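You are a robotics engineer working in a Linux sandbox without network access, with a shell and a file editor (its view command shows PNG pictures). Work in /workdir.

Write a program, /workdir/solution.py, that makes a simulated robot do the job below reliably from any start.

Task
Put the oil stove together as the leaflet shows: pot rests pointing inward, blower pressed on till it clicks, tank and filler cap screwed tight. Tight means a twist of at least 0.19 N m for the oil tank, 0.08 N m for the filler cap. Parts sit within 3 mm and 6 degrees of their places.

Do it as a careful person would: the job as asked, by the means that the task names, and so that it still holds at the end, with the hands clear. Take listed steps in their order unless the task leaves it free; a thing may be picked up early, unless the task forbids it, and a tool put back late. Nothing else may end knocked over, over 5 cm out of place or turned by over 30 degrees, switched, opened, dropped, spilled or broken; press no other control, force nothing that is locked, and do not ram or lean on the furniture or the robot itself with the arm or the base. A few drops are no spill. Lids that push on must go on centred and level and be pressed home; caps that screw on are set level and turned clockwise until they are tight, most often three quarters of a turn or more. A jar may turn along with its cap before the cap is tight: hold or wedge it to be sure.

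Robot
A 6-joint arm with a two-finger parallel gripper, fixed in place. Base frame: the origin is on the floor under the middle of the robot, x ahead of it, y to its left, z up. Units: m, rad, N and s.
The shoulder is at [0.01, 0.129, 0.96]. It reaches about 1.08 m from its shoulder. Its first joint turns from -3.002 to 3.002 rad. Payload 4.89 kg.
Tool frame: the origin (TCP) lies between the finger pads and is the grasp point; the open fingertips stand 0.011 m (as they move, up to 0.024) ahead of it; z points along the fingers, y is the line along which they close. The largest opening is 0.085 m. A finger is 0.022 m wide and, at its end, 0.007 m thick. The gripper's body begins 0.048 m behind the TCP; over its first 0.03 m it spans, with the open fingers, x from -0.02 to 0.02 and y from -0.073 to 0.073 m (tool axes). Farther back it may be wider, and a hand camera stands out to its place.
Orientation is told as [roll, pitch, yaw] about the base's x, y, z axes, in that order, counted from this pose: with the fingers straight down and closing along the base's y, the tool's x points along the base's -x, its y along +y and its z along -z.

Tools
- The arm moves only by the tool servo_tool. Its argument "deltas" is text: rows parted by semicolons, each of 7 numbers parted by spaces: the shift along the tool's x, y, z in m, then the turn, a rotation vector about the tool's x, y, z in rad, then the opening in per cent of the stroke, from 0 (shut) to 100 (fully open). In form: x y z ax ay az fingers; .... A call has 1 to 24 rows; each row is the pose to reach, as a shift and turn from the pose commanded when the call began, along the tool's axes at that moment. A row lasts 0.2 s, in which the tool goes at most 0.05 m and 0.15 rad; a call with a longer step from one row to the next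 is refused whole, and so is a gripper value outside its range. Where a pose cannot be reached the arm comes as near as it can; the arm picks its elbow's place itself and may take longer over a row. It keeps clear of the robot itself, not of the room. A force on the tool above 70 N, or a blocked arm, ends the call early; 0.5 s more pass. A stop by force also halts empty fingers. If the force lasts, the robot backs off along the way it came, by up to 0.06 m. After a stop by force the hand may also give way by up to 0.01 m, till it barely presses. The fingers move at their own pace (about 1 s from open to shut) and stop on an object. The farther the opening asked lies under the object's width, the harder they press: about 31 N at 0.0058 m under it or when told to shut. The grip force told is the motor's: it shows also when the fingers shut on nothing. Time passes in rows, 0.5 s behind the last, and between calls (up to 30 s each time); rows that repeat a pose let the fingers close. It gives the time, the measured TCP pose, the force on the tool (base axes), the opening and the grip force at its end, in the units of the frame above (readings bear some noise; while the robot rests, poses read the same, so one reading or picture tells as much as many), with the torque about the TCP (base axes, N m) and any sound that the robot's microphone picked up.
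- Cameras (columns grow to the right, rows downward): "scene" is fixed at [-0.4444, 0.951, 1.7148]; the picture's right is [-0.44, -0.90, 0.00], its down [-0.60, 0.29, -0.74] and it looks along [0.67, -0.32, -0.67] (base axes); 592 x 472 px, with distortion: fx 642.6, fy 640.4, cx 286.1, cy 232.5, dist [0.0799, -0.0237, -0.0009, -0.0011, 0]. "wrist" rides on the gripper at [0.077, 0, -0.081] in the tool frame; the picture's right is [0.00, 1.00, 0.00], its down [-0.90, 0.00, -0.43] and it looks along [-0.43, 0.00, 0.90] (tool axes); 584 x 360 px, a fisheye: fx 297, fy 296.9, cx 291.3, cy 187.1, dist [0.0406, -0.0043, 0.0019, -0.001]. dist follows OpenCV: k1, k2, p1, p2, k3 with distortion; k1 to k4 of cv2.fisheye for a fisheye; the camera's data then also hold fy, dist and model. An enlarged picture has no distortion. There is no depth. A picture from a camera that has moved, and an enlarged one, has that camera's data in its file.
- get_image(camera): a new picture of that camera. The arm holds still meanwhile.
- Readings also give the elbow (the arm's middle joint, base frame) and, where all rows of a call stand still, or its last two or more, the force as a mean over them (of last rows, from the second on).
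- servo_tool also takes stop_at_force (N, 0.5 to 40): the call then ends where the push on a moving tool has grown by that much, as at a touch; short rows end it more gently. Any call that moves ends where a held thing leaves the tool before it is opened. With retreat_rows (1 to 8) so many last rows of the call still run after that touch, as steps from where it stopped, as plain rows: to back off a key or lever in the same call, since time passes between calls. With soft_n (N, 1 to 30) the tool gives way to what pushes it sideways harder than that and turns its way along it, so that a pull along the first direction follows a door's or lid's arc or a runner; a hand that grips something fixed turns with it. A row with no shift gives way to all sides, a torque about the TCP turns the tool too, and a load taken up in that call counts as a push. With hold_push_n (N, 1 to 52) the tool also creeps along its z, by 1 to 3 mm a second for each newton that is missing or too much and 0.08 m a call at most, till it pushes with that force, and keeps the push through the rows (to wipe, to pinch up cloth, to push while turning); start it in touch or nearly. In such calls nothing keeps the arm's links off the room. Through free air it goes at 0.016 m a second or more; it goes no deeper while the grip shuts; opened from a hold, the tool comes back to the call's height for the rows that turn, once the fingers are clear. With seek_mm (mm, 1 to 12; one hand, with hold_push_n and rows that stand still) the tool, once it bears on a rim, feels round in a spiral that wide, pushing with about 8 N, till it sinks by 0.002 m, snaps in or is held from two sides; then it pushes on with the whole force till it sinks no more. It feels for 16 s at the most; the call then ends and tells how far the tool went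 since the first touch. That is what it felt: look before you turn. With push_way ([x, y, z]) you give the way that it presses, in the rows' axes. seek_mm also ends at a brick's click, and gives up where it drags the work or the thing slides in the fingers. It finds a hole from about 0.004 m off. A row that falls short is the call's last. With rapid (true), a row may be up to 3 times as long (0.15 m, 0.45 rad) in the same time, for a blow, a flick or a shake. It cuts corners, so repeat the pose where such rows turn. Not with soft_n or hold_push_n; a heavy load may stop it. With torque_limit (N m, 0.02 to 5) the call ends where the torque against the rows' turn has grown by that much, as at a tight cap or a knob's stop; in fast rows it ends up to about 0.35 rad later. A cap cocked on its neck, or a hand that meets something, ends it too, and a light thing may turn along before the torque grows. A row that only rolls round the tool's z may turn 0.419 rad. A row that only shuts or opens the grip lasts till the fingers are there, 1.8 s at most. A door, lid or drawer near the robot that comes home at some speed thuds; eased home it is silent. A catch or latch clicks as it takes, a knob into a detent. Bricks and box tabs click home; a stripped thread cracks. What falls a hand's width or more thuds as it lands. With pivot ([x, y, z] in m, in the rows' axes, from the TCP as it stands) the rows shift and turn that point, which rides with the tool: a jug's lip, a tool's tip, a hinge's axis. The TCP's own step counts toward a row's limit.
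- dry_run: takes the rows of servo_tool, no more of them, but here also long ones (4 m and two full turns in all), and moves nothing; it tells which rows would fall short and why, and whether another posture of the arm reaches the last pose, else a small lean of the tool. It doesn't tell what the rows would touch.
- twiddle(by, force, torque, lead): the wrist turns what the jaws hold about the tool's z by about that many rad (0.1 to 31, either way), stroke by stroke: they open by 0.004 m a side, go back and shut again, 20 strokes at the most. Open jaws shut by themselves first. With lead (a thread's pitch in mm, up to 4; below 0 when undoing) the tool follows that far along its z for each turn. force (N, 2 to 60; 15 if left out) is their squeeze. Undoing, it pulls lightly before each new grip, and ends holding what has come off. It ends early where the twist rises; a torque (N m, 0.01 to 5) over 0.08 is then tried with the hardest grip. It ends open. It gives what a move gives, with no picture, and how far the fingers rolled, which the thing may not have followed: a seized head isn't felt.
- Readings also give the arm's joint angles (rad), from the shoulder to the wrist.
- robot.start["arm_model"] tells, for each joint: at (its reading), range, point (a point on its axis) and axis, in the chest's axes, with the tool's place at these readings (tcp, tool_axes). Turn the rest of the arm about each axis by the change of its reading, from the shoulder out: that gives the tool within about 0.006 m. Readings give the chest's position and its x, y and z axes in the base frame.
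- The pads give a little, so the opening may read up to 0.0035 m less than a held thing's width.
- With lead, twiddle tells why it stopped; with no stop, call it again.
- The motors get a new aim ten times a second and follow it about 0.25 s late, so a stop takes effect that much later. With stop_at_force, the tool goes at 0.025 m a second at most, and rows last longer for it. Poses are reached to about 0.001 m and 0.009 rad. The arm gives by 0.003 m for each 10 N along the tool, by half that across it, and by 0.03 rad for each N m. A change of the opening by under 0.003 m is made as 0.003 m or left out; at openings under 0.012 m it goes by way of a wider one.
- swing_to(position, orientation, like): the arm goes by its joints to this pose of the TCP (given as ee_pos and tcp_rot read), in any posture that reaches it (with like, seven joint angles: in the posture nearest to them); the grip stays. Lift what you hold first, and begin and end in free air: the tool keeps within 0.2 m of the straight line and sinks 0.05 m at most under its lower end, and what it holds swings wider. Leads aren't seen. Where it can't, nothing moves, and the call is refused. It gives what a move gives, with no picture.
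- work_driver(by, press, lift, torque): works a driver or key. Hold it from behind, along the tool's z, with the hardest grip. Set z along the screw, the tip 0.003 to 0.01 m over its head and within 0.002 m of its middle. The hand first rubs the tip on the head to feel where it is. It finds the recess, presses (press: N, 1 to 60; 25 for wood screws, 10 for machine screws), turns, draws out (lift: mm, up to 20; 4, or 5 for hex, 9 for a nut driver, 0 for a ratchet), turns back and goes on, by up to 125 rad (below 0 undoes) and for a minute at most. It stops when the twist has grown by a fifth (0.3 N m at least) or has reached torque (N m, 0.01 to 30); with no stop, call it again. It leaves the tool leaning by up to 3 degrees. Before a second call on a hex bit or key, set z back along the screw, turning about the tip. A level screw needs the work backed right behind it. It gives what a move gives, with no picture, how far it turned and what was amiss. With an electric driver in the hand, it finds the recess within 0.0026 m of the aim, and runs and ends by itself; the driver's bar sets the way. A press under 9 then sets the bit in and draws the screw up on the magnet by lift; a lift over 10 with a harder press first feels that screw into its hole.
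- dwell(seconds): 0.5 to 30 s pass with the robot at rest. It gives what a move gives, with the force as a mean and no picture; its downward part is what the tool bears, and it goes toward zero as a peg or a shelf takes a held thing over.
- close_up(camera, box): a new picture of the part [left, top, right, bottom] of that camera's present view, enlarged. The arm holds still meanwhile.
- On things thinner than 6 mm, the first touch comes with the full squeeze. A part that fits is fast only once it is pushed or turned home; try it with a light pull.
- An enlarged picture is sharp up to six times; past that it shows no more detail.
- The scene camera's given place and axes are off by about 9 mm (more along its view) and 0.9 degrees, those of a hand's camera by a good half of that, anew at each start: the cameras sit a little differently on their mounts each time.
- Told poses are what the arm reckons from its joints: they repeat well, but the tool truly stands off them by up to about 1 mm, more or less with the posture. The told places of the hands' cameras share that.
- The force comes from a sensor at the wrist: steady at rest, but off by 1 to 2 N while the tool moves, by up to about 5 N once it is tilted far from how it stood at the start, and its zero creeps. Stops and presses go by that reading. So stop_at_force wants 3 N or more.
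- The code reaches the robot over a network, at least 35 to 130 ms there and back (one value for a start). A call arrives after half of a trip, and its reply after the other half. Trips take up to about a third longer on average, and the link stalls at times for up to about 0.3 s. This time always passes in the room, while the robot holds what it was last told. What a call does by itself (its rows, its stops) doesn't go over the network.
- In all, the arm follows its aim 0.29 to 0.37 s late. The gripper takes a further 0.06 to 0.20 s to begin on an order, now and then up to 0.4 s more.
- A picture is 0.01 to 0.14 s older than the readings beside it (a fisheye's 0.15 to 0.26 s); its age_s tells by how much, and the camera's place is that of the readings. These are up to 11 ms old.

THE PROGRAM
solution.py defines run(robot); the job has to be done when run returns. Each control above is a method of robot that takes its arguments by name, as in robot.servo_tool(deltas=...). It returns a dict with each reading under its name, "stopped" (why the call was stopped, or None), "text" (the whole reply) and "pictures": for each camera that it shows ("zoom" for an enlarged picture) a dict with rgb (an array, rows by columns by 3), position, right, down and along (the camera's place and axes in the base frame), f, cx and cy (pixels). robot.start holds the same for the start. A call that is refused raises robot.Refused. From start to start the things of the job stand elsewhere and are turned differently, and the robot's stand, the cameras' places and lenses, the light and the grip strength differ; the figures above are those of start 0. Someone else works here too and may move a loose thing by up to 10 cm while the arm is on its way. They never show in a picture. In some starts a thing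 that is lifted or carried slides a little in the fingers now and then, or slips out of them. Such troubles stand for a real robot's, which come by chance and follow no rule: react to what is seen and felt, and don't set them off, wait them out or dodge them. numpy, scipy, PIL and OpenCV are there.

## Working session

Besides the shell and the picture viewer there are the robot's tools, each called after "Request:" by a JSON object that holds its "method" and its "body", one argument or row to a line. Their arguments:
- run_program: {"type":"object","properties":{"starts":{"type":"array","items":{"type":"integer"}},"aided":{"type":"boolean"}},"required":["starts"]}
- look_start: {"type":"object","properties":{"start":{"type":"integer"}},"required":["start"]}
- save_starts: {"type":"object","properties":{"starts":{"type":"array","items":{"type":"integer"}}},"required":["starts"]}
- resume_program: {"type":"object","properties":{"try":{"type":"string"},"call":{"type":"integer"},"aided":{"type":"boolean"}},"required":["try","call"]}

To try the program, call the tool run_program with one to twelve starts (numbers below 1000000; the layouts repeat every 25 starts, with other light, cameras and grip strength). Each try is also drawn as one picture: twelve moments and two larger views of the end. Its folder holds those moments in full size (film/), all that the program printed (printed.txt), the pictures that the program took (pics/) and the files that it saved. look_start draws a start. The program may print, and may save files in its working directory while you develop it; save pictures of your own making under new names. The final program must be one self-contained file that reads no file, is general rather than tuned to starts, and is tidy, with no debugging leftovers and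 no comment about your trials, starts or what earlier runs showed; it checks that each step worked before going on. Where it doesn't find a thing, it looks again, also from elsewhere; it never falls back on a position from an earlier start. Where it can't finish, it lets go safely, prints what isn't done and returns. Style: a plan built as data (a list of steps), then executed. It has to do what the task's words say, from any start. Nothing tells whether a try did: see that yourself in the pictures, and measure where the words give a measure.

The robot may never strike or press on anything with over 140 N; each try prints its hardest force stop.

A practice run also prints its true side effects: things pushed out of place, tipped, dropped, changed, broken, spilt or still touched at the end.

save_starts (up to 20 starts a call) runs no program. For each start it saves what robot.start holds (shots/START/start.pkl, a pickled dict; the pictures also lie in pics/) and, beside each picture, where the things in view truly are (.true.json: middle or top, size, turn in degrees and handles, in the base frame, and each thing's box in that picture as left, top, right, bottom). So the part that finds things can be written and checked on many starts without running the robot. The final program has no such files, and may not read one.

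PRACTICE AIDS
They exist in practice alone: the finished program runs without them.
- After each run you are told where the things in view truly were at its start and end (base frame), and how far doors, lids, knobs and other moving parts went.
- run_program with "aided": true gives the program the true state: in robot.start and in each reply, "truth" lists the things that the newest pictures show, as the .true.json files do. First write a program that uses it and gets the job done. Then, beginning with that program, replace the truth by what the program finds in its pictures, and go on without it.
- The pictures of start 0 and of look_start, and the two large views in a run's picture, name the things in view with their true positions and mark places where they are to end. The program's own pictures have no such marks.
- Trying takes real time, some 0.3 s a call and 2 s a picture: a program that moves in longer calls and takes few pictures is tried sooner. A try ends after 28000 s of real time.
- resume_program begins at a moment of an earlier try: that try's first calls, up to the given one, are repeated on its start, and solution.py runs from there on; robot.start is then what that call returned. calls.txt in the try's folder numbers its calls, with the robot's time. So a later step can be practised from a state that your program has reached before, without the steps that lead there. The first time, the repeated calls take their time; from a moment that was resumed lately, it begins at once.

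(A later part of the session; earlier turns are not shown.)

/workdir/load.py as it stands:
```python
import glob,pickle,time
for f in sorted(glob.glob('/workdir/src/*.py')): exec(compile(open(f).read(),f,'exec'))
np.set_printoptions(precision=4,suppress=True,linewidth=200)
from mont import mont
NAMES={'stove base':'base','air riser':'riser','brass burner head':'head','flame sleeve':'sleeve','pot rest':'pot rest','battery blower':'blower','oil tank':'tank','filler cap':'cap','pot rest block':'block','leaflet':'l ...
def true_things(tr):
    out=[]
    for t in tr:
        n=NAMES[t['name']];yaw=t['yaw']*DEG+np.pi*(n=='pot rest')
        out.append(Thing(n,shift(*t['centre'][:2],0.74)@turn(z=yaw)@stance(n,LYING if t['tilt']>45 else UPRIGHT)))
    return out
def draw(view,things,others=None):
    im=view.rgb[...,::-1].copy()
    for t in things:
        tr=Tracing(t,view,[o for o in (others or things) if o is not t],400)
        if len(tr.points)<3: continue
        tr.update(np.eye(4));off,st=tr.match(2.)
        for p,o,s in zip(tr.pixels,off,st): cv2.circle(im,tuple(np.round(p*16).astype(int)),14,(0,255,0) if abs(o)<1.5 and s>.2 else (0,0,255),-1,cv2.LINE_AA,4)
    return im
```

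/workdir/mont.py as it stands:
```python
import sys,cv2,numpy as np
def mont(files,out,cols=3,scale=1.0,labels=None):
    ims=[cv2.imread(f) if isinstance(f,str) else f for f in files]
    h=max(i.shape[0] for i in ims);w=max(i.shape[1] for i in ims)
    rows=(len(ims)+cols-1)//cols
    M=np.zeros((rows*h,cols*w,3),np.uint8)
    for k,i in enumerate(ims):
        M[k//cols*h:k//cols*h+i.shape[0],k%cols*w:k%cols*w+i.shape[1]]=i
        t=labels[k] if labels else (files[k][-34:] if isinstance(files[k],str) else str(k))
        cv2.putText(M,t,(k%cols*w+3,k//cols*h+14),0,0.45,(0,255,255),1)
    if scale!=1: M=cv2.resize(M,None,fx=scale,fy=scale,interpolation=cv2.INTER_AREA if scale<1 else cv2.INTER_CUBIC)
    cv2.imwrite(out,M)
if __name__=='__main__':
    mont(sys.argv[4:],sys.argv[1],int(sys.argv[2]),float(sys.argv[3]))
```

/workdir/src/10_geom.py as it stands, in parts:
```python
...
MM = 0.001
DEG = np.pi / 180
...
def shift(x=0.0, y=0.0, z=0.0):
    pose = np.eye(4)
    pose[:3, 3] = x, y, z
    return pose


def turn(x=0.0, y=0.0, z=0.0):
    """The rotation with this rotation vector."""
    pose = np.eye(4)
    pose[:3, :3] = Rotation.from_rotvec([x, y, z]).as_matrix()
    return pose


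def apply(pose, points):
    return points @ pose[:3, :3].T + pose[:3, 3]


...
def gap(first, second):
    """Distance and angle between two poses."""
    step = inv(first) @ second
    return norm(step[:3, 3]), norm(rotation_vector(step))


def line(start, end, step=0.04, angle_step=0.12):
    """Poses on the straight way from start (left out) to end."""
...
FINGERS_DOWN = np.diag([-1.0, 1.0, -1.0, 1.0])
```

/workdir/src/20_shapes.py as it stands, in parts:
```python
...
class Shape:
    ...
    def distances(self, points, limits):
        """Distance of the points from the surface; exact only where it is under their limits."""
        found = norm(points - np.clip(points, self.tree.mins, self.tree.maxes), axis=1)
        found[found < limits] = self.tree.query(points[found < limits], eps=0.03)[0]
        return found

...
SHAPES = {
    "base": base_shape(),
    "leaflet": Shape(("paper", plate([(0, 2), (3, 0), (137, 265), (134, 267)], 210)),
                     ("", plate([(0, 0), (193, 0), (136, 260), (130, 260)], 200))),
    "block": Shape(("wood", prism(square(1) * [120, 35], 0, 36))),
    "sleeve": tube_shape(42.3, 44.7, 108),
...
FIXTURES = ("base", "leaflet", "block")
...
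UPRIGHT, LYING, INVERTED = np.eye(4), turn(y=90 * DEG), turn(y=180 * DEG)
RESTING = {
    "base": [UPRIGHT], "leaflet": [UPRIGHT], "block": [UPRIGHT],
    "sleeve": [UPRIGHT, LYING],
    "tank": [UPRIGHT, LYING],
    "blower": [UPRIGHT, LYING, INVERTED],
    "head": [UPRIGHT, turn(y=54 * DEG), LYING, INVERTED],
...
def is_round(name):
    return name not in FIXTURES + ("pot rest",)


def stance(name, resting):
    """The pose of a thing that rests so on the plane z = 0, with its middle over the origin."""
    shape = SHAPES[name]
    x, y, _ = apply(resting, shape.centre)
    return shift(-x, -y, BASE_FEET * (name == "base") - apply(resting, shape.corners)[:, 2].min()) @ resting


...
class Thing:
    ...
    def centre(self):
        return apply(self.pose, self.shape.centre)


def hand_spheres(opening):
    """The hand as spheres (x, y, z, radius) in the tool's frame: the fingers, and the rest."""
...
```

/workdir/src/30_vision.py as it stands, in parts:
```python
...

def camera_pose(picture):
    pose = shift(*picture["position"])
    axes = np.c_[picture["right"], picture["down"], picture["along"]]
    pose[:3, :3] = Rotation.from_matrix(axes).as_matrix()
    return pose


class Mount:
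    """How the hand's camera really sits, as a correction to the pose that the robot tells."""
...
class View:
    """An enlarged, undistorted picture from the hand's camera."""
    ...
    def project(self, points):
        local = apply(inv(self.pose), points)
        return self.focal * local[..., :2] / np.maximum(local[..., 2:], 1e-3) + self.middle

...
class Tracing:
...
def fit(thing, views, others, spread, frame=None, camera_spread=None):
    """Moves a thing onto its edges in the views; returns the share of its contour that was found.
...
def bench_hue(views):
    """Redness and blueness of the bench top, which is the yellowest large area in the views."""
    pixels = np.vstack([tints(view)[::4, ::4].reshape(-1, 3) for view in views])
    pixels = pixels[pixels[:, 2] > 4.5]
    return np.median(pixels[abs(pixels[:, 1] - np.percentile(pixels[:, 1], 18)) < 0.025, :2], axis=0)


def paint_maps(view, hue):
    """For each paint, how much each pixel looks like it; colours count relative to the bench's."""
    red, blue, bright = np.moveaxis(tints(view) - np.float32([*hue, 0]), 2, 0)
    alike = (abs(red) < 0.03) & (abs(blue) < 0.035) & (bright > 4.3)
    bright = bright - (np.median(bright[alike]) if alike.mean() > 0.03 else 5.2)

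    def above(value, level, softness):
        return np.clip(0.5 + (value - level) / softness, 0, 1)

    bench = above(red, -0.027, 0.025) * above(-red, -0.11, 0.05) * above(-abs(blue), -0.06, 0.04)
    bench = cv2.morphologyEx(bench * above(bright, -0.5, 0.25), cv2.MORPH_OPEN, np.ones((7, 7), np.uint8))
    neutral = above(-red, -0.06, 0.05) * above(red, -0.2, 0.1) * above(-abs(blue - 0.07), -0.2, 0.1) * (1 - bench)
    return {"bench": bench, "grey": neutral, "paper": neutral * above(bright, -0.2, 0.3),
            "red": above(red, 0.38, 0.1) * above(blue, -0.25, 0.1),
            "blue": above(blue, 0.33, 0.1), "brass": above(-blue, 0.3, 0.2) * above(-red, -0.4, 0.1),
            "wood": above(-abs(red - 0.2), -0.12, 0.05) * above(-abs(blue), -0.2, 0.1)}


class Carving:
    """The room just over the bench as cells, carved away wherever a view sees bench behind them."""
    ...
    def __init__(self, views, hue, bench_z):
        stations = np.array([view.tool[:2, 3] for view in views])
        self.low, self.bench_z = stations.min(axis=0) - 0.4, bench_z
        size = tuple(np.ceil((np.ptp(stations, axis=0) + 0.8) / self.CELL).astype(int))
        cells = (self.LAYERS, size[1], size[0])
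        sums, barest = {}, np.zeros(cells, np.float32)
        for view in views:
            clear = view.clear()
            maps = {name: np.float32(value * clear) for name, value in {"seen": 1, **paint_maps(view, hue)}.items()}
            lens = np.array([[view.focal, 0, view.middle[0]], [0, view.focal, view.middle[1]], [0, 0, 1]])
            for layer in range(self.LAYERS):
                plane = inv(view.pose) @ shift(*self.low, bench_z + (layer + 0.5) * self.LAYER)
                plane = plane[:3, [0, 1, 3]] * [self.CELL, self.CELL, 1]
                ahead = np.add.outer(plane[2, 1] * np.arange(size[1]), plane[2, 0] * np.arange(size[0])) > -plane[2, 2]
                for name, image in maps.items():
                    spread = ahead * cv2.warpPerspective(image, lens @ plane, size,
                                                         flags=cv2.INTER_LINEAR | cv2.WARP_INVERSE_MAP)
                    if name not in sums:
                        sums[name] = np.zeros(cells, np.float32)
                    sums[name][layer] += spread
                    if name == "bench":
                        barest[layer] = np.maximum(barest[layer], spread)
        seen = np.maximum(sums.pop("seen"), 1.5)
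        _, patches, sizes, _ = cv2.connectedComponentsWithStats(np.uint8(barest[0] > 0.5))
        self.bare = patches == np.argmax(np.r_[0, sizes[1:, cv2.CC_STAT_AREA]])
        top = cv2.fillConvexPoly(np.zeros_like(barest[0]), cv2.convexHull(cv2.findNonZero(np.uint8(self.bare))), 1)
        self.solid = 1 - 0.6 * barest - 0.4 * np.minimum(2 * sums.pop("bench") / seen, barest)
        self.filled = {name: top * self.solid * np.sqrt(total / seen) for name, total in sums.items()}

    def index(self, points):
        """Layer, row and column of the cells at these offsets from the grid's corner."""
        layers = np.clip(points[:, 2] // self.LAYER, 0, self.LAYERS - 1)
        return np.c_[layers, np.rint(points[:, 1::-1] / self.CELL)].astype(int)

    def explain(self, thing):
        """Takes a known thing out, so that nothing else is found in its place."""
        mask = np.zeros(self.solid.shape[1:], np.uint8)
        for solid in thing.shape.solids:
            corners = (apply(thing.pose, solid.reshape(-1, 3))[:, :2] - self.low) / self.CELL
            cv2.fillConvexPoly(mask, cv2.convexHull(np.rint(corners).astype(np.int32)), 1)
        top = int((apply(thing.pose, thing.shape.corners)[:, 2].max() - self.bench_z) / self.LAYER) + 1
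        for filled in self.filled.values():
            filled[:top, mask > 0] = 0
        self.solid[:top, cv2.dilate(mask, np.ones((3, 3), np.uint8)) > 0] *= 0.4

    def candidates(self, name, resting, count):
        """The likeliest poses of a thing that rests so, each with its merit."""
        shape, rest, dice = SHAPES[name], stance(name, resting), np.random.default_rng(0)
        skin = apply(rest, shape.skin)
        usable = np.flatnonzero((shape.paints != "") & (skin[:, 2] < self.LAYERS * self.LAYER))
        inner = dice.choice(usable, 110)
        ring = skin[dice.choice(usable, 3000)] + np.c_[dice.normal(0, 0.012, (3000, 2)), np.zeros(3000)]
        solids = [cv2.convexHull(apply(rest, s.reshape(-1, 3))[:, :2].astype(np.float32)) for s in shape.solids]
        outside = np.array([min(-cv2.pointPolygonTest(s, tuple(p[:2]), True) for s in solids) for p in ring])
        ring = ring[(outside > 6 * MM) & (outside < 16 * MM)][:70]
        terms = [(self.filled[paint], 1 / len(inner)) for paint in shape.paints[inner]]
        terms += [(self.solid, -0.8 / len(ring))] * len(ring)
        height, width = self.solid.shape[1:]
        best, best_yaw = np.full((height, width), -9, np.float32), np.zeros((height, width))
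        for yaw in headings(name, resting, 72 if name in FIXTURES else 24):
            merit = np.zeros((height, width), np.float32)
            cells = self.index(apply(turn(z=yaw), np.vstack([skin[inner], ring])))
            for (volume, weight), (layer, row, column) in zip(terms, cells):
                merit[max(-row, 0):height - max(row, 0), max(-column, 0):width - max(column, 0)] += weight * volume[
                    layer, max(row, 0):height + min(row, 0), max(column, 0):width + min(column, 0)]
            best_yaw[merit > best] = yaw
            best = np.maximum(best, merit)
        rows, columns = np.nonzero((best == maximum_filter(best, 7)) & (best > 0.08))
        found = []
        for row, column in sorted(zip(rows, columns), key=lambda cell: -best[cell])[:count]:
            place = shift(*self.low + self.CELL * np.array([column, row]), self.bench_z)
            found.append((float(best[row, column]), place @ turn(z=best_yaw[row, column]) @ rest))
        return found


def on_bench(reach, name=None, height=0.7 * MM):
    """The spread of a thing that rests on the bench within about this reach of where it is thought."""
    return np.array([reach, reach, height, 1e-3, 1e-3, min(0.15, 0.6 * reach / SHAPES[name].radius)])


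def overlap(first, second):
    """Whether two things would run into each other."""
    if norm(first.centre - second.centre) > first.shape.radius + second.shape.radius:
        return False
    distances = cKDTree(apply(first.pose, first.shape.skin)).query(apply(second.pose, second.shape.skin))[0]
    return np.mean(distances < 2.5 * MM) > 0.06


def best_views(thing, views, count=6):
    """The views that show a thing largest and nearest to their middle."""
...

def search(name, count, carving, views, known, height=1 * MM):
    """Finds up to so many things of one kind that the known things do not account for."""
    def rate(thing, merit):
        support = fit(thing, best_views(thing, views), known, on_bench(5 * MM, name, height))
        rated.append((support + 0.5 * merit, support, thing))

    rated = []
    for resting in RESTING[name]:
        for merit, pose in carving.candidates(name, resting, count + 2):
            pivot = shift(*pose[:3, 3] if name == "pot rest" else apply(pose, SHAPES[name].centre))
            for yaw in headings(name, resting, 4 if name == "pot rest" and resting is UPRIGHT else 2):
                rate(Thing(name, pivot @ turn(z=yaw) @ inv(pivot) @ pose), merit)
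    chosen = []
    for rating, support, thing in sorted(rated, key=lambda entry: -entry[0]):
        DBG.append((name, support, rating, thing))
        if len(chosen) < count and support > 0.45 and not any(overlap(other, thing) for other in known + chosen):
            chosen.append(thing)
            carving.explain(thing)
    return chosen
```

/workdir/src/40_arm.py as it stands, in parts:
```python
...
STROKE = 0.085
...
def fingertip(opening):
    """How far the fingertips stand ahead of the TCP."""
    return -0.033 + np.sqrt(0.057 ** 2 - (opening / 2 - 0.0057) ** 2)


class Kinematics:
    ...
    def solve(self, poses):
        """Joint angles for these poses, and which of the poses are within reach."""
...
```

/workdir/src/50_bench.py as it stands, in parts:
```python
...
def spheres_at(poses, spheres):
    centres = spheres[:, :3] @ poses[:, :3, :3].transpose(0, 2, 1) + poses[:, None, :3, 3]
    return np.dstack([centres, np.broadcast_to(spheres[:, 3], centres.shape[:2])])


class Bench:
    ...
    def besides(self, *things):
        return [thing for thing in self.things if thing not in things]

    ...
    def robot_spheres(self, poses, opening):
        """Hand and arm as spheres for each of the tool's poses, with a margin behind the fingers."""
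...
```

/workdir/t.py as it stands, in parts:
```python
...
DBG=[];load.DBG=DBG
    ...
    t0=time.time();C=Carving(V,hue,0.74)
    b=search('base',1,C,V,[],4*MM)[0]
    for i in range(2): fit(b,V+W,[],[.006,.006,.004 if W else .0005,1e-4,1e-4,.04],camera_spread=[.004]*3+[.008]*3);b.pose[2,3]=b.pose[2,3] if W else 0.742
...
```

View /workdir/v/a.png

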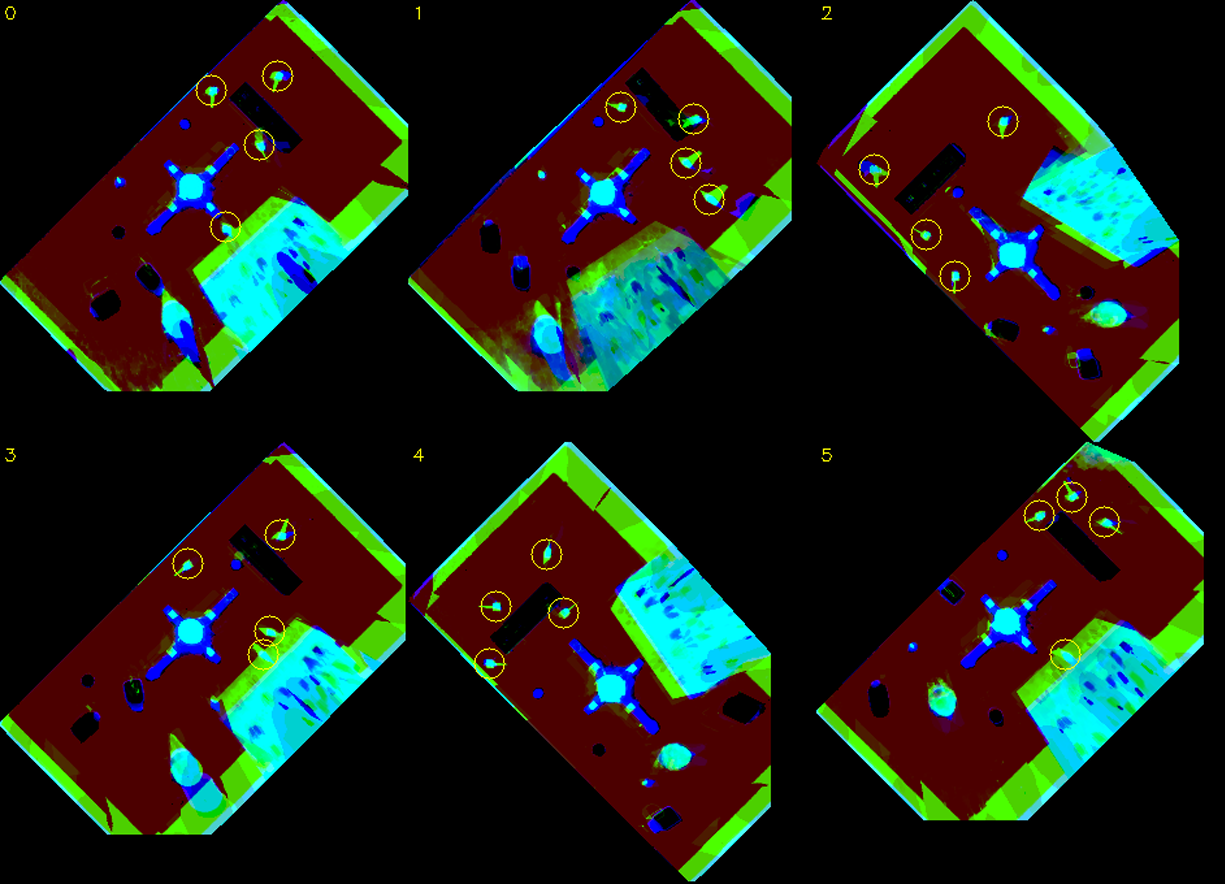

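```bash
cd /workdir; export OMP_NUM_THREADS=1
python - <<'E'
p='src/20_shapes.py';s=open(p).read()
s=s.replace('''    """The pose of a thing that rests so on the plane z = 0, with its middle over the origin."""
    shape = SHAPES[name]
    x, y, _ = apply(resting, shape.centre)
''','''    """The pose of a thing that rests so on the plane z = 0, the middle of its axis over the origin."""
    shape = SHAPES[name]
    x, y, _ = apply(resting, shape.centre * [0, 0, 1])
''')
open(p,'w').write(s)
p='load.py';s=open(p).read()
s=s.replace("""        out.append(Thing(n,shift(*t['centre'][:2],0.74)@turn(z=yaw)@stance(n,LYING if t['tilt']>45 else UPRIGHT)))""",
"""        if n=='leaflet': out.append(Thing(n,shift(*t['centre'][:2],0.74)@turn(z=yaw+np.pi/2)@shift(-.0945)));continue
        out.append(Thing(n,shift(*t['centre'][:2],0.74)@turn(z=yaw)@shift(-SHAPES[n].centre[0])@stance(n,LYING if t['tilt']>45 else UPRIGHT)))""")
open(p,'w').write(s)
p='src/30_vision.py';s=open(p).read()
a=s.index('        terms = [(self.filled[paint]');b=s.index('        rows, columns = np.nonzero((best ==')
s=s[:a]+'''        inner = inner[np.argsort(skin[inner, 2])]
        volumes = [self.filled[paint] for paint in shape.paints[inner]]
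        best, best_yaw = np.full(self.bare.shape, -9, np.float32), np.zeros(self.bare.shape)
        for yaw in headings(name, resting, 72 if name in FIXTURES else 24):
            points = apply(turn(z=yaw), skin[inner])
            lower, upper = self.mean(volumes[:40], points[:40]), self.mean(volumes[40:], points[40:])
            merit = np.sqrt(lower * upper) - 0.7 * self.mean([self.solid] * len(ring), apply(turn(z=yaw), ring))
            best_yaw[merit > best] = yaw
            best = np.maximum(best, merit)
'''+s[b:]
a=s.index('    def index(self');b=s.index('    def explain(')
s=s[:a]+'''    def mean(self, volumes, points):
        """For each place on the bench, the mean of the volumes at these offsets from it."""
        height, width = self.bare.shape
        total = np.zeros((height, width), np.float32)
        for volume, (x, y, z) in zip(volumes, points):
            layer, row, column = max(int(z / self.LAYER), 0), round(y / self.CELL), round(x / self.CELL)
            total[max(-row, 0):height - max(row, 0), max(-column, 0):width - max(column, 0)] += volume[
                layer, max(row, 0):height + min(row, 0), max(column, 0):width + min(column, 0)]
        return total / len(points)

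'''+s[b:]
a=s.index('def search(')
s=s[:a]+'''def search(name, count, carving, views, known, least=SURE, height=1 * MM):
    """Finds up to so many things of one kind that the known things do not account for."""
    rated = []
    for resting in RESTING[name]:
        usual = resting is UPRIGHT
        for merit, pose in carving.candidates(name, resting, 2 * count + 2 if usual else 3):
            pivot = shift(*apply(pose, SHAPES[name].centre * [0, 0, 1]))
            for yaw in headings(name, resting, 4 if usual and name == "pot rest" else 2):
                thing = Thing(name, pivot @ turn(z=yaw) @ inv(pivot) @ pose)
                for reach in 5 * MM, 2 * MM:
                    support = fit(thing, best_views(thing, views), known, on_bench(reach, name, height))
                    if support < 0.7 * least:
                        break
                rated.append((support + 0.5 * merit, support, thing))
    chosen = []
    for rating, support, thing in sorted(rated, key=lambda entry: -entry[0]):
        DBG.append((name, support, rating, thing))
        if len(chosen) < count and support > least and not any(overlap(other, thing) for other in known + chosen):
            chosen.append(thing)
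            carving.explain(thing)
    return chosen
'''
s=s.replace('''def camera_pose(picture):''','''SURE = 0.55  # the share of a thing's contour that has to be seen before it is believed


def camera_pose(picture):''')
open(p,'w').write(s)
E
sed -i "s/b=search('base',1,C,V,\[\],4\*MM)\[0\]/b=search('base',1,C,V,[],.2,4*MM)[0]/" t.py
python t.py 0 > o1.txt & python t.py 1 > o2.txt; wait; cat o1.txt o2.txt | sed 's/;   /\n/g' | grep -E "base|rest|sleeve|tank| s$|leaf"
```

```text
008_start0/s [ 0.01 -0.18] base [0.0005 0.006 ]
   leaflet [0.93 1.28 ?] | 0.51 0.86 ?
sleeve [0.79 1.10 1/0] | 0.34 0.68 10/90
tank [0.89 1.26 1/0] | 0.34 0.72 0/180
pot rest [0.79 1.10 1/0] [0.75 1.06 0/0] | 0.58 0.89 44/180
   30 s
008_start18/ [ 0.02 -0.14] base [0.0012 0.0011]
   leaflet [0.83 1.14 ?] | 0.41 0.73 ?
sleeve [0.72 0.96 2/0] | 0.33 0.59 12/90
tank [0.78 1.17 1/0] | 0.67 1.06 19/180
pot rest [0.77 1.12 1/0] [0.72 1.06 2/0] [0.72 1.05 1/0] [0.72 1.05 2/1] | 0.54 0.89 43/180
   30 s
009_start10/ [ 0.03 -0.12] base [0.0007 0.0014]
   leaflet [0.78 1.17 ?] | 0.61 0.88 ?
sleeve [0.77 0.98 1/0] | 0.32 0.58 9/90
tank [0.80 1.18 1/0] | 0.66 1.04 18/180
pot rest [0.80 1.12 1/0] [0.82 1.08 1/0] [0.78 1.07 1/0] [0.68 1.03 1/0] | 0.61 0.93 44/180
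   26 s
009_start22/ [ 0.01 -0.1 ] base [0.0013 0.0023]
   leaflet [0.86 1.19 ?] | 0.45 0.78 ?
sleeve [0.85 1.10 3/0] | 0.43 0.77 12/90
tank [0.79 1.19 2/0] | 0.36 0.76 3/180
pot rest [0.83 1.17 1/0] [0.71 1.03 2/0] | 0.58 0.92 45/179
   25 s
010_start25/ [-0.09 -0.08] base [0.0016 0.0072]
   leaflet [0.87 1.19 ?] | 0.67 0.93 ?
sleeve [0.85 1.15 1/0] | 0.30 0.67 10/90
tank [0.83 1.21 2/0] | 0.32 0.70 2/180
pot rest [0.80 1.19 2/0] [0.78 1.07 1/0] [0.76 1.06 1/0] | 0.61 1.00 42/180
   33 s
008_start12/ [ 0.04 -0.15] base [0.0014 0.0036]
   leaflet [0.96 1.32 ?] | 0.50 0.86 ?
sleeve [0.80 1.03 2/0] | 0.26 0.53 11/90
tank [0.88 1.20 2/1] | 0.74 1.06 17/179
pot rest [0.82 1.19 1/0] [0.80 1.12 2/0] | 0.63 0.99 43/179
   25 s
008_start21/ [ 0.03 -0.14] base [0.0006 0.0036]
   leaflet [0.90 1.16 ?] | 0.50 0.76 ?
sleeve [0.84 1.09 1/0] | 0.33 0.59 9/90
tank [0.80 1.21 0/0] | 0.74 1.15 19/180
pot rest [0.81 1.14 1/0] [0.80 1.13 1/0] [0.78 1.04 1/0] | 0.61 0.93 44/180
   25 s
009_start14/ [ 0.04 -0.16] base [0.004  0.0103]
   leaflet [0.90 1.25 ?] | 0.53 0.81 ?
sleeve [0.79 1.00 3/0] | 0.22 0.51 11/90
tank [0.81 1.22 4/0] | 0.34 0.75 7/180
pot rest [0.75 1.07 3/1] [0.74 1.04 3/0] [0.71 1.01 3/0] [0.69 0.97 4/0] | 0.60 0.90 43/180
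   29 s
009_start7/s [ 0.03 -0.17] base [0.001  0.0106]
   leaflet [0.85 1.20 ?] | 0.47 0.82 ?
sleeve [0.83 1.08 1/0] | 0.32 0.62 10/90
tank [0.86 1.25 2/0] | 0.40 0.79 2/179
pot rest [0.84 1.17 0/0] [0.81 1.14 1/0] [0.76 1.06 1/0] | 0.68 1.01 43/180
   24 s
010_start26/ [ 0.02 -0.11] base [0.0013 0.0067]
   leaflet  | 0.20 0.36 ?
sleeve [0.76 1.04 0/0] | 0.36 0.68 9/90
tank [0.70 1.09 1/1] | 0.63 1.02 18/179
pot rest [0.75 1.06 1/0] [0.73 1.02 1/0] [0.74 1.02 1/0] | 0.61 0.89 44/179
   31 s/workdir/src/30_vision.py:287: RuntimeWarning: invalid value encountered in sqrt
  merit = np.sqrt(lower * upper) - 0.7 * self.mean([self.solid] * len(ring), apply(turn(z=yaw), ring))
/workdir/src/30_vision.py:287: RuntimeWarning: invalid value encountered in sqrt
  merit = np.sqrt(lower * upper) - 0.7 * self.mean([self.solid] * len(ring), apply(turn(z=yaw), ring))
```

```bash
cd /workdir; export OMP_NUM_THREADS=1
cat > t2.py <<'E'
from load import *
import load
load.DBG=[]
ims=[]
for f in ['runs/008_start0/survey.pkl','runs/010_start26/survey2.pkl','runs/009_start22/survey.pkl','runs/008_start12/survey.pkl']:
    D=pickle.load(open(f,'rb'));m=Mount();V=[View(p,m,p['tool'],0.085) for p in D['pics']];TT=true_things([t for t in D.get('truth',D['start']['truth'])])
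    hue=bench_hue(V)
    b=Thing('base',TT[0].pose.copy())
    for i in range(2): fit(b,V,[],[.006,.006,.0005,1e-4,1e-4,.04],camera_spread=[.004]*3+[.008]*3);b.pose[2,3]=0.742
    C=Carving(V,hue,0.74);C.explain(b);K=[b]
    if '26' in f:
        L=[t for t in TT if t.name=='leaflet'][0]
        print([(round(mm,2),np.round(gap(p,L.pose),2)) for mm,p in C.candidates('leaflet',UPRIGHT,6)])
        v=V[4];M=paint_maps(v,hue);ims+=[v.rgb[...,::-1],(np.dstack([M['grey'],M['bench'],M['paper']])*255).astype(np.uint8)]
    for n in ['leaflet','block','sleeve']: K+=search(n,1,C,V,K)
    R=[t for t in TT if t.name=='pot rest']
    print(f[5:17],[(round(mm,2),[(i,int(gap(p,t.pose)[0]*1000),int(gap(p,t.pose)[1]/DEG)) for i,t in enumerate(R) if gap(p,t.pose)[0]<.03]) for mm,p in C.candidates('pot rest',UPRIGHT,25)])
mont(ims,'v/a.png',2,.6)
E
python t2.py 2>&1 | grep -v -i warn
```

```text
  merit = np.sqrt(lower * upper) - 0.7 * self.mean([self.solid] * len(ring), apply(turn(z=yaw), ring))
008_start0/s [(0.66, [(1, 7, 142)]), (0.63, [(0, 4, 156)]), (0.62, [(3, 2, 7)]), (0.62, [(2, 5, 4)]), (0.6, []), (0.54, []), (0.52, []), (0.51, []), (0.49, []), (0.49, []), (0.48, []), (0.47, []), (0.46, []), (0.46, []), (0.46, []), (0.46, []), (0.45, []), (0.44, []), (0.44, []), (0.43, []), (0.41, []), (0.41, []), (0.38, []), (0.36, []), (0.36, [])]
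[(0.33, array([0.28, 1.41])), (0.3, array([0.26, 1.33])), (0.25, array([0.19, 1.99])), (0.25, array([0.1 , 2.08])), (0.24, array([0.24, 1.15])), (0.24, array([0.13, 2.25]))]
010_start26/ [(0.65, [(1, 4, 32)]), (0.64, [(0, 4, 12)]), (0.62, [(2, 5, 0)]), (0.59, [(3, 2, 0)]), (0.54, []), (0.47, []), (0.35, []), (0.35, []), (0.33, []), (0.32, []), (0.32, []), (0.32, []), (0.31, []), (0.29, []), (0.29, []), (0.29, []), (0.29, []), (0.28, []), (0.27, []), (0.27, []), (0.27, []), (0.24, []), (0.23, []), (0.23, []), (0.23, [])]
009_start22/ [(0.67, [(1, 3, 1)]), (0.65, [(0, 4, 2)]), (0.61, [(2, 6, 126)]), (0.6, [(3, 6, 163)]), (0.53, []), (0.5, []), (0.48, []), (0.48, []), (0.48, []), (0.47, []), (0.43, []), (0.42, []), (0.41, []), (0.39, []), (0.38, []), (0.37, []), (0.37, []), (0.35, []), (0.35, []), (0.35, []), (0.35, []), (0.34, []), (0.33, []), (0.31, []), (0.31, [])]
008_start12/ [(0.73, [(2, 1, 2)]), (0.64, [(1, 2, 0)]), (0.61, [(0, 9, 160)]), (0.57, [(3, 9, 154)]), (0.5, []), (0.49, []), (0.49, []), (0.48, []), (0.45, []), (0.42, []), (0.41, []), (0.41, []), (0.4, []), (0.4, []), (0.38, []), (0.37, []), (0.34, []), (0.34, []), (0.34, []), (0.33, []), (0.33, []), (0.32, []), (0.32, []), (0.31, []), (0.31, [])]
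```

View /workdir/v/a.png

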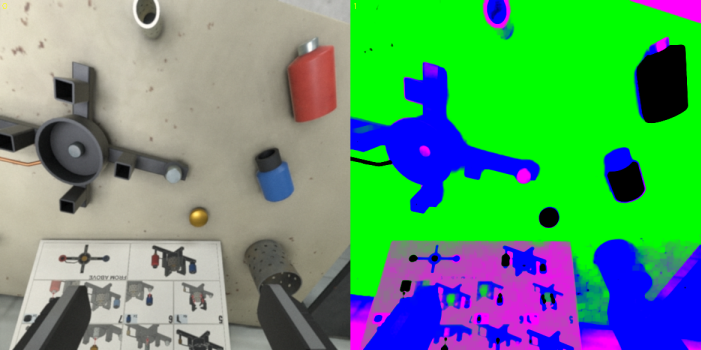

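```bash
cd /workdir; export OMP_NUM_THREADS=1
python - <<'E'
p='src/30_vision.py';s=open(p).read()
s=s.replace("above(-abs(blue), -0.06, 0.04)\n    bench = cv2","above(-abs(blue + 0.015), -0.055, 0.02)\n    bench = cv2")
s=s.replace("merit = np.sqrt(lower * upper) -","merit = np.sqrt(abs(lower * upper)) -")
s=s.replace('''4 if usual and name == "pot rest" else 2):''','''12 if usual and name == "pot rest" else 2):''')
s=s.replace('''2 * count + 2 if usual else 3):''','''count + 3 if usual else 3):''')
open(p,'w').write(s)
E
python t.py 0 > o1.txt & python t.py 1 > o2.txt; wait; cat o1.txt o2.txt | sed 's/;   /\n/g' | grep -E "base|rest| s$|leaf|\S+  \|"
```

```text
008_start0/s [ 0.01 -0.18] base [0.0005 0.006 ]
   leaflet [0.93 1.28 ?] | 0.51 0.86 ?
pot rest [0.80 1.13 1/1] [0.79 1.12 1/0] [0.75 1.07 0/0] [0.71 1.04 1/0] | 0.61 0.93 44/178
   36 s
008_start18/ [ 0.02 -0.14] base [0.0012 0.0011]
   leaflet [0.83 1.14 ?] | 0.44 0.76 ?
pot rest [0.77 1.12 1/0] [0.72 1.06 1/0] [0.72 1.06 2/0] [0.72 1.05 2/1] | 0.54 0.89 43/180
   37 s
009_start10/ [ 0.03 -0.12] base [0.0007 0.0014]
   leaflet [0.78 1.17 ?] | 0.61 0.88 ?
pot rest [0.80 1.12 1/0] [0.82 1.08 1/0] [0.78 1.07 1/0] [0.68 1.03 1/0] | 0.61 0.93 44/180
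   30 s
009_start22/ [ 0.01 -0.1 ] base [0.0013 0.0023]
   leaflet [0.86 1.20 ?] | 0.45 0.80 ?
pot rest [0.83 1.17 1/0] [0.81 1.12 1/0] [0.71 1.03 2/0] [0.71 1.00 2/0] | 0.58 0.92 45/179
   35 s
010_start25/ [-0.09 -0.08] base [0.0016 0.0072]
   leaflet [0.87 1.21 ?] | 0.52 0.86 ?
pot rest [0.80 1.19 2/0] [0.81 1.16 1/0] [0.78 1.07 1/0] [0.76 1.06 1/0] | 0.61 1.00 42/180
   37 s
008_start12/ [ 0.04 -0.15] base [0.0014 0.0036]
   leaflet [0.96 1.33 ?] | 0.50 0.87 ?
pot rest [0.82 1.20 1/0] [0.80 1.13 2/0] [0.77 1.06 1/0] [0.75 1.06 2/0] | 0.63 1.01 43/179
   33 s
008_start21/ [ 0.03 -0.14] base [0.0006 0.0037]
   leaflet [0.90 1.21 ?] | 0.59 0.90 ?
pot rest [0.81 1.14 1/0] [0.80 1.13 1/0] [0.79 1.10 2/0] [0.78 1.04 1/0] | 0.60 0.93 44/180
   34 s
009_start14/ [ 0.04 -0.16] base [0.004  0.0103]
   leaflet [0.90 1.27 ?] | 0.53 0.83 ?
pot rest [0.75 1.07 3/1] [0.74 1.04 3/0] [0.71 1.01 3/0] [0.69 0.97 4/0] | 0.60 0.90 43/180
   29 s
009_start7/s [ 0.03 -0.17] base [0.001  0.0106]
   leaflet [0.85 1.21 ?] | 0.44 0.80 ?
pot rest [0.84 1.17 0/0] [0.81 1.15 1/0] [0.76 1.06 1/0] [0.68 0.99 1/0] | 0.68 1.01 43/180
   29 s
010_start26/ [ 0.02 -0.11] base [0.0013 0.0067]
   leaflet [0.79 1.12 ?] | 0.58 0.91 ?
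pot rest [0.75 1.06 1/0] [0.73 1.03 1/0] [0.74 1.02 1/0] [0.69 1.00 1/0] | 0.61 0.89 44/179
riser  | 0.20 0.50 548/90
   39 s
```

```bash
cd /workdir; export OMP_NUM_THREADS=1
cat > t2.py <<'E'
from load import *
import load
load.DBG=[]
ims=[]
for f in ['runs/010_start26/survey2.pkl','runs/010_start25/survey2.pkl']:
    D=pickle.load(open(f,'rb'));m=Mount();V=[View(p,m,p['tool'],0.085) for p in D['pics']];TT=true_things([t for t in D.get('truth',D['start']['truth'])])
    hue=bench_hue(V);V+=[View(p,m,p['tool'],0.085) for p in D['cal']]
    b=Thing('base',TT[0].pose.copy())
    for i in range(2): fit(b,V,[],[.006,.006,.004,1e-4,1e-4,.04],camera_spread=[.004]*3+[.008]*3)
    C=Carving(V,hue,0.74);C.explain(b);K=[b]
    for n in ['leaflet','block','sleeve']: K+=search(n,1,C,V,K)
    R=[t for t in TT if t.name=='riser']
    print(f[5:17],[(round(mm,2),[(i,int(gap(p,t.pose)[0]*1000)) for i,t in enumerate(R) if gap(p,t.pose)[0]<.03]) for mm,p in C.candidates('riser',UPRIGHT,25)])
    for v in best_views(R[0],V,5):
        M=paint_maps(v,hue);x,y=np.clip(v.project(R[0].centre).astype(int),70,514)
        ims+=[np.vstack([a[y-70:y+70,x-70:x+70] for a in (v.rgb[...,::-1],(np.dstack([M['grey'],M['bench'],M['paper']])*255).astype(np.uint8))])]
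mont(ims,'v/a.png',10,1)
E
python t2.py 2>&1 | grep -v -i warn
```

```text
010_start26/ [(0.56, []), (0.5, []), (0.5, []), (0.49, []), (0.49, []), (0.48, []), (0.47, []), (0.47, []), (0.46, []), (0.46, []), (0.44, []), (0.43, []), (0.43, []), (0.41, []), (0.41, []), (0.4, []), (0.39, []), (0.39, []), (0.37, []), (0.37, [(0, 4)]), (0.37, []), (0.36, []), (0.34, []), (0.33, []), (0.33, [])]
010_start25/ [(0.66, []), (0.66, [(0, 2)]), (0.54, []), (0.52, []), (0.46, []), (0.46, []), (0.46, []), (0.45, []), (0.45, []), (0.45, []), (0.44, []), (0.44, []), (0.44, []), (0.44, []), (0.39, []), (0.36, []), (0.31, []), (0.3, []), (0.3, []), (0.3, []), (0.3, []), (0.3, []), (0.3, []), (0.3, []), (0.3, [])]
```

View /workdir/v/a.png

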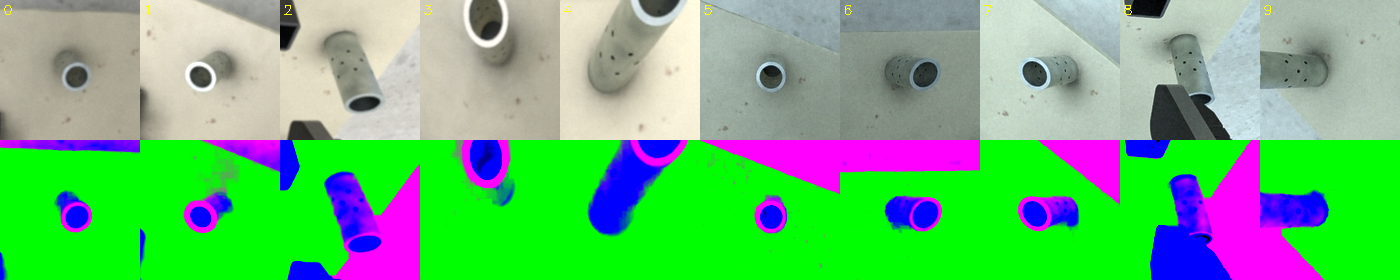

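```bash
cd /workdir; export OMP_NUM_THREADS=1
python - <<'E'
p='src/30_vision.py';s=open(p).read()
s=s.replace("- 0.7 * self.mean([self.solid]","- 0.85 * self.mean([self.solid]")
s=s.replace("1 - 0.6 * barest - 0.4 * np.minimum","1 - 0.4 * barest - 0.6 * np.minimum")
s=s.replace('''        usual = resting is UPRIGHT
        for merit, pose in carving.candidates(name, resting, count + 3 if usual else 3):
            pivot = shift(*apply(pose, SHAPES[name].centre * [0, 0, 1]))
            for yaw in headings(name, resting, 12 if usual and name == "pot rest" else 2):
''','''        yaws = headings(name, resting, 12 if resting is UPRIGHT and name == "pot rest" else 2)
        tries = max(count + 3, 20 // len(yaws)) if resting is UPRIGHT else 4
        for merit, pose in carving.candidates(name, resting, tries):
            pivot = shift(*apply(pose, SHAPES[name].centre * [0, 0, 1]))
            for yaw in yaws:
''')
open(p,'w').write(s)
E
(python t.py 0 > o1.txt; python t.py 1 > o2.txt) > /dev/null 2>&1 &
cat > src/60_grasps.py <<'E'


# -------------------------------------------------------------------------------------- grasps

SPINS = 24
STEEPEST = 62 * DEG


@dataclass(eq=False)
class Grip:
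    """One way to hold a part: the tool's pose in the part's frame, and the width between the pads."""
    tool: np.ndarray
    width: float
    cost: float
    back: float  # how far the fingers draw back to be clear of the part

    @property
    def opening(self):
        return min(STROKE, self.width + (0.022 if self.width < 0.01 else 0.016))


def grips(name, width, holds, leans, yaws=(0,), aside=0.0, cost=0.0):
    """Grips at these (height on the part, depth between the pads) in mm, leaning about the closing line."""
    found, shape = [], SHAPES[name]
    for (order, (height, bite)), degrees, yaw in itertools.product(enumerate(holds), leans, yaws):
        tool = (turn(z=yaw * DEG) @ shift(0, aside * MM, height * MM) @ turn(y=degrees * DEG) @ FINGERS_DOWN
                @ shift(z=bite * MM - fingertip(width * MM)))
        back = fingertip(width * MM) - apply(inv(tool), shape.corners)[:, 2].min() + 15 * MM
        grip = Grip(tool, width * MM, cost + 0.08 * order, min(back, 0.09))
        poses = np.array([tool @ shift(z=-part * grip.back) for part in np.linspace(0, 1, 6)])
        spheres = spheres_at(poses, np.vstack(hand_spheres(grip.opening))).reshape(-1, 4)
        if np.min(shape.distances(spheres[:, :3], spheres[:, 3] + 0.01) - spheres[:, 3]) > 3 * MM:
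            found.append(grip)
    return found


ALL_LEANS = range(-180, 180, 15)
GRIPS = {
    "riser": grips("riser", 30, [(55, 15), (48, 10), (35, 6), (20, 10)], ALL_LEANS),
    "head": grips("head", 39.8, [(18.3, 12), (18.3, 8), (18.3, 4)], ALL_LEANS),
    "sleeve": grips("sleeve", 2.4, [(94, 12), (96, 7), (14, 8)], ALL_LEANS, aside=43.5)
    + grips("sleeve", 2.4, [(94, 12), (96, 7), (14, 8)], ALL_LEANS, aside=-43.5),
    "pot rest": grips("pot rest", 24.8, [(85, 15), (85, 8), (62, 8)], ALL_LEANS, (0, 180))
    + grips("pot rest", 24.8, [(50, 12), (50, 4)], ALL_LEANS, (90, -90), cost=0.3),
    "blower": grips("blower", 54, [(58, 18), (52, 16), (52, 8)], ALL_LEANS),
    "tank": grips("tank", 56, [(56, 18), (46, 16), (46, 8), (30, 12)], ALL_LEANS),
    "cap": grips("cap", 33.8, [(8, 5.5), (10, 4.5), (12, 3), (7.5, 8), (3, 3)], ALL_LEANS),
}


def spun(name, pose):
    """All the poses in which a part would look the same as in this one."""
    count = SPINS if is_round(name) else 1
    return np.array([pose @ turn(z=2 * np.pi * i / count) for i in range(count)])


class Planner:
    """Chooses grips and resting places that the arm can reach without touching anything."""

    def __init__(self, bench):
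        self.bench, self.kinematics = bench, bench.kinematics

    def costs(self, part, grip, poses, lift):
        """How awkward it is to take or leave the part in each of these poses; infinite if impossible."""
        tools = poses @ grip.tool
        tilts = np.arccos(np.clip(-tools[:, 2, 2], -1, 1))
        backed, lifted = tools @ shift(z=-grip.back), shift(z=lift) @ tools
        farther = tools.copy()
        farther[:, :2, 3] *= 1.005
        angles, possible = self.kinematics.solve(tools)
        for others in backed, lifted, farther:
            other_angles, within = self.kinematics.solve(others)
            possible &= within & (abs(other_angles - angles).max(axis=1) < 1)
        possible &= tilts < STEEPEST
        costs = np.full(len(tools), np.inf)
        if possible.any():
            tools, backed, lifted = tools[possible], backed[possible], lifted[possible]
            halfway = tools @ shift(z=-grip.back / 3)
            spheres = [self.bench.robot_spheres(some, grip.opening) for some in (tools, halfway, backed)]
            spheres += [self.bench.robot_spheres(some, grip.width) for some in (tools, lifted)]
            room = self.bench.room(np.hstack(spheres), self.bench.besides(part))
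            costs[possible] = np.where(room > 2 * MM, tilts[possible] + 0.05 * abs(angles[possible, 5])
                                       + 0.5 * np.exp(-room / (4 * MM)), np.inf)
        return costs

    def options(self, part, poses, lift, among):
        """For each usable grip, its least cost over these poses and the pose that has it."""
        found = {}
        for grip in among:
            costs = self.costs(part, grip, poses, lift)
            if np.isfinite(costs.min()):
                found[grip] = costs.min(), poses[np.argmin(costs)]
        return found
E
wait; cat o1.txt o2.txt | sed 's/;   /\n/g' | grep -E "\S+  \||rest|riser| s$"; python -c "
from load import *
print({n:len(g) for n,g in GRIPS.items()})"
```

```text
pot rest [0.80 1.13 1/1] [0.79 1.12 1/0] [0.75 1.04 0/0] [0.71 1.02 1/0] | 0.61 0.93 44/178
riser [0.81 1.15 1/0] | 0.49 0.78 503/90
   42 s
pot rest [0.77 1.11 1/0] [0.72 1.06 1/0] [0.72 1.05 2/0] [0.72 1.04 2/1] | 0.54 0.88 43/180
riser [0.72 1.06 2/0] | 0.61 0.70 864/0
   33 s
pot rest [0.80 1.12 1/0] [0.82 1.08 1/0] [0.78 1.05 1/0] [0.68 1.02 1/0] | 0.61 0.93 44/180
riser [0.68 0.95 1/0] | 0.73 0.84 655/0
   32 s
pot rest [0.83 1.16 1/0] [0.81 1.12 1/0] [0.71 1.00 2/0] [0.71 0.99 2/0] | 0.61 0.92 42/180
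riser [0.75 1.01 1/0] | 0.48 0.71 421/90
   41 s
pot rest [0.80 1.19 2/0] [0.81 1.15 1/0] [0.78 1.06 1/0] [0.76 1.05 1/0] | 0.61 1.00 42/180
riser [0.87 1.20 1/0] | 0.60 0.68 399/0
   40 s
pot rest [0.82 1.20 1/0] [0.80 1.13 2/0] [0.77 1.06 1/0] [0.75 1.05 2/0] | 0.63 1.01 43/179
riser [0.71 0.98 1/0] | 0.65 0.73 607/0
   46 s
pot rest [0.80 1.13 1/0] [0.81 1.13 1/0] [0.79 1.10 2/0] | 0.60 0.93 44/180
riser [0.84 1.13 1/0] | 0.44 0.67 491/90
   41 s
pot rest [0.75 1.07 3/1] [0.74 1.04 3/0] [0.71 1.02 3/0] [0.69 0.98 4/0] | 0.60 0.90 43/180
riser [0.68 0.93 4/0] | 0.19 0.51 253/90
   40 s
pot rest [0.83 1.15 0/0] [0.81 1.14 1/0] [0.76 1.07 1/0] [0.68 0.99 1/0] | 0.64 0.96 44/180
riser [0.84 1.13 2/0] | 0.37 0.65 20/90
   35 s
pot rest [0.75 1.06 1/0] [0.73 1.03 1/0] [0.74 1.01 1/0] [0.69 0.99 1/0] | 0.61 0.87 44/179
riser [0.77 0.96 1/0] | 0.20 0.47 548/90
   41 s
{'riser': 93, 'head': 72, 'sleeve': 30, 'pot rest': 198, 'blower': 62, 'tank': 81, 'cap': 120}
```

```bash
cd /workdir; export OMP_NUM_THREADS=1
python - <<'E'
p='src/30_vision.py';s=open(p).read()
s=s.replace('''    return {"bench": bench, "grey": neutral, "paper": neutral * above(bright, -0.2, 0.3),''','''    paper = neutral * above(bright, -0.2, 0.3)
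    return {"bench": bench, "grey": neutral - 0.6 * paper, "paper": paper,''')
s=s.replace('''            merit = np.sqrt(abs(lower * upper)) - 0.85 * self.mean([self.solid] * len(ring), apply(turn(z=yaw), ring))
''','''            around = self.mean([volumes[len(volumes) // 2]] * len(ring), apply(turn(z=yaw), ring))
            merit = np.sqrt(abs(lower * upper)) - 0.9 * around
''')
s=s.replace('''        self.solid[:top, cv2.dilate(mask, np.ones((3, 3), np.uint8)) > 0] *= 0.4
''','')
s=s.replace("self.solid = 1 - 0.4","solid = 1 - 0.4").replace("top * self.solid * np.sqrt","top * solid * np.sqrt").replace("mask = np.zeros(self.solid.shape[1:], np.uint8)","mask = np.zeros(self.bare.shape, np.uint8)")
open(p,'w').write(s)
E
python t.py 0 > o1.txt & python t.py 1 > o2.txt; wait; cat o1.txt o2.txt | sed 's/;   /\n/g' | grep -E "\S+  \||rest|riser|leafl|[0-9]{2}/[0-9]+\]|/[0-9]{2,}\]"
```

```text
   leaflet [0.93 1.28 ?] | 0.51 0.86 ?
pot rest [0.80 1.13 1/1] [0.79 1.11 1/0] [0.75 1.07 0/0] [0.71 1.03 1/0] | 0.61 0.93 44/178
riser [0.81 1.11 1/0] | 0.49 0.82 503/90
   leaflet [0.83 1.17 ?] | 0.44 0.79 ?
pot rest [0.77 1.13 1/0] [0.72 1.06 1/0] [0.72 1.06 2/1] [0.72 1.05 2/0] | 0.54 0.90 43/180
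riser [0.72 1.05 2/0] | 0.38 0.64 23/90
   leaflet [0.78 1.17 ?] | 0.66 0.95 ?
pot rest [0.80 1.10 1/0] [0.82 1.07 1/0] [0.78 1.05 1/0] [0.68 1.02 1/0] | 0.61 0.91 44/180
riser [0.68 0.93 1/0] | 0.34 0.60 536/90
   leaflet [0.86 1.20 ?] | 0.46 0.80 ?
pot rest [0.83 1.16 1/0] [0.81 1.11 1/0] [0.71 1.01 2/0] [0.71 1.00 2/0] | 0.58 0.91 45/180
riser [0.75 1.01 1/0] | 0.27 0.51 448/90
   leaflet [0.87 1.21 ?] | 0.70 1.02 ?
pot rest [0.80 1.18 2/0] [0.81 1.15 1/0] [0.77 1.07 1/0] [0.78 1.06 1/0] | 0.61 0.99 42/180
riser [0.87 1.16 1/0] | 0.28 0.59 507/90
   leaflet [0.96 1.33 ?] | 0.50 0.87 ?
pot rest [0.82 1.18 1/0] [0.80 1.12 2/0] [0.77 1.07 1/0] [0.75 1.05 2/0] | 0.63 0.99 43/179
riser [0.71 0.96 1/0] | 0.40 0.64 657/90
   leaflet [0.90 1.22 ?] | 0.59 0.90 ?
pot rest [0.81 1.13 1/0] [0.80 1.13 1/0] [0.79 1.10 2/0] [0.79 1.03 1/0] | 0.60 0.93 44/180
riser [0.84 1.10 1/0] | 0.36 0.61 478/0
   leaflet [0.90 1.27 ?] | 0.53 0.81 ?
pot rest [0.75 1.06 3/1] [0.74 1.04 3/0] [0.71 1.02 3/0] [0.69 0.97 4/0] | 0.60 0.90 43/180
riser [0.68 0.93 4/0] | 0.19 0.54 253/90
   leaflet [0.85 1.21 ?] | 0.44 0.80 ?
pot rest [0.84 1.17 0/0] [0.81 1.14 1/0] [0.76 1.07 1/0] [0.68 0.99 1/0] | 0.68 1.01 43/180
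riser [0.84 1.11 2/0] | 0.37 0.63 21/90
   leaflet [0.79 1.12 ?] | 0.58 0.92 ?
block [0.88 1.30 1/180] | 0.34 0.49 119/90
pot rest [0.75 1.06 1/0] [0.73 1.02 1/0] [0.74 1.02 1/0] [0.69 0.99 1/0] | 0.61 0.89 44/179
riser [0.76 0.94 1/0] | 0.61 0.92 540/90
```

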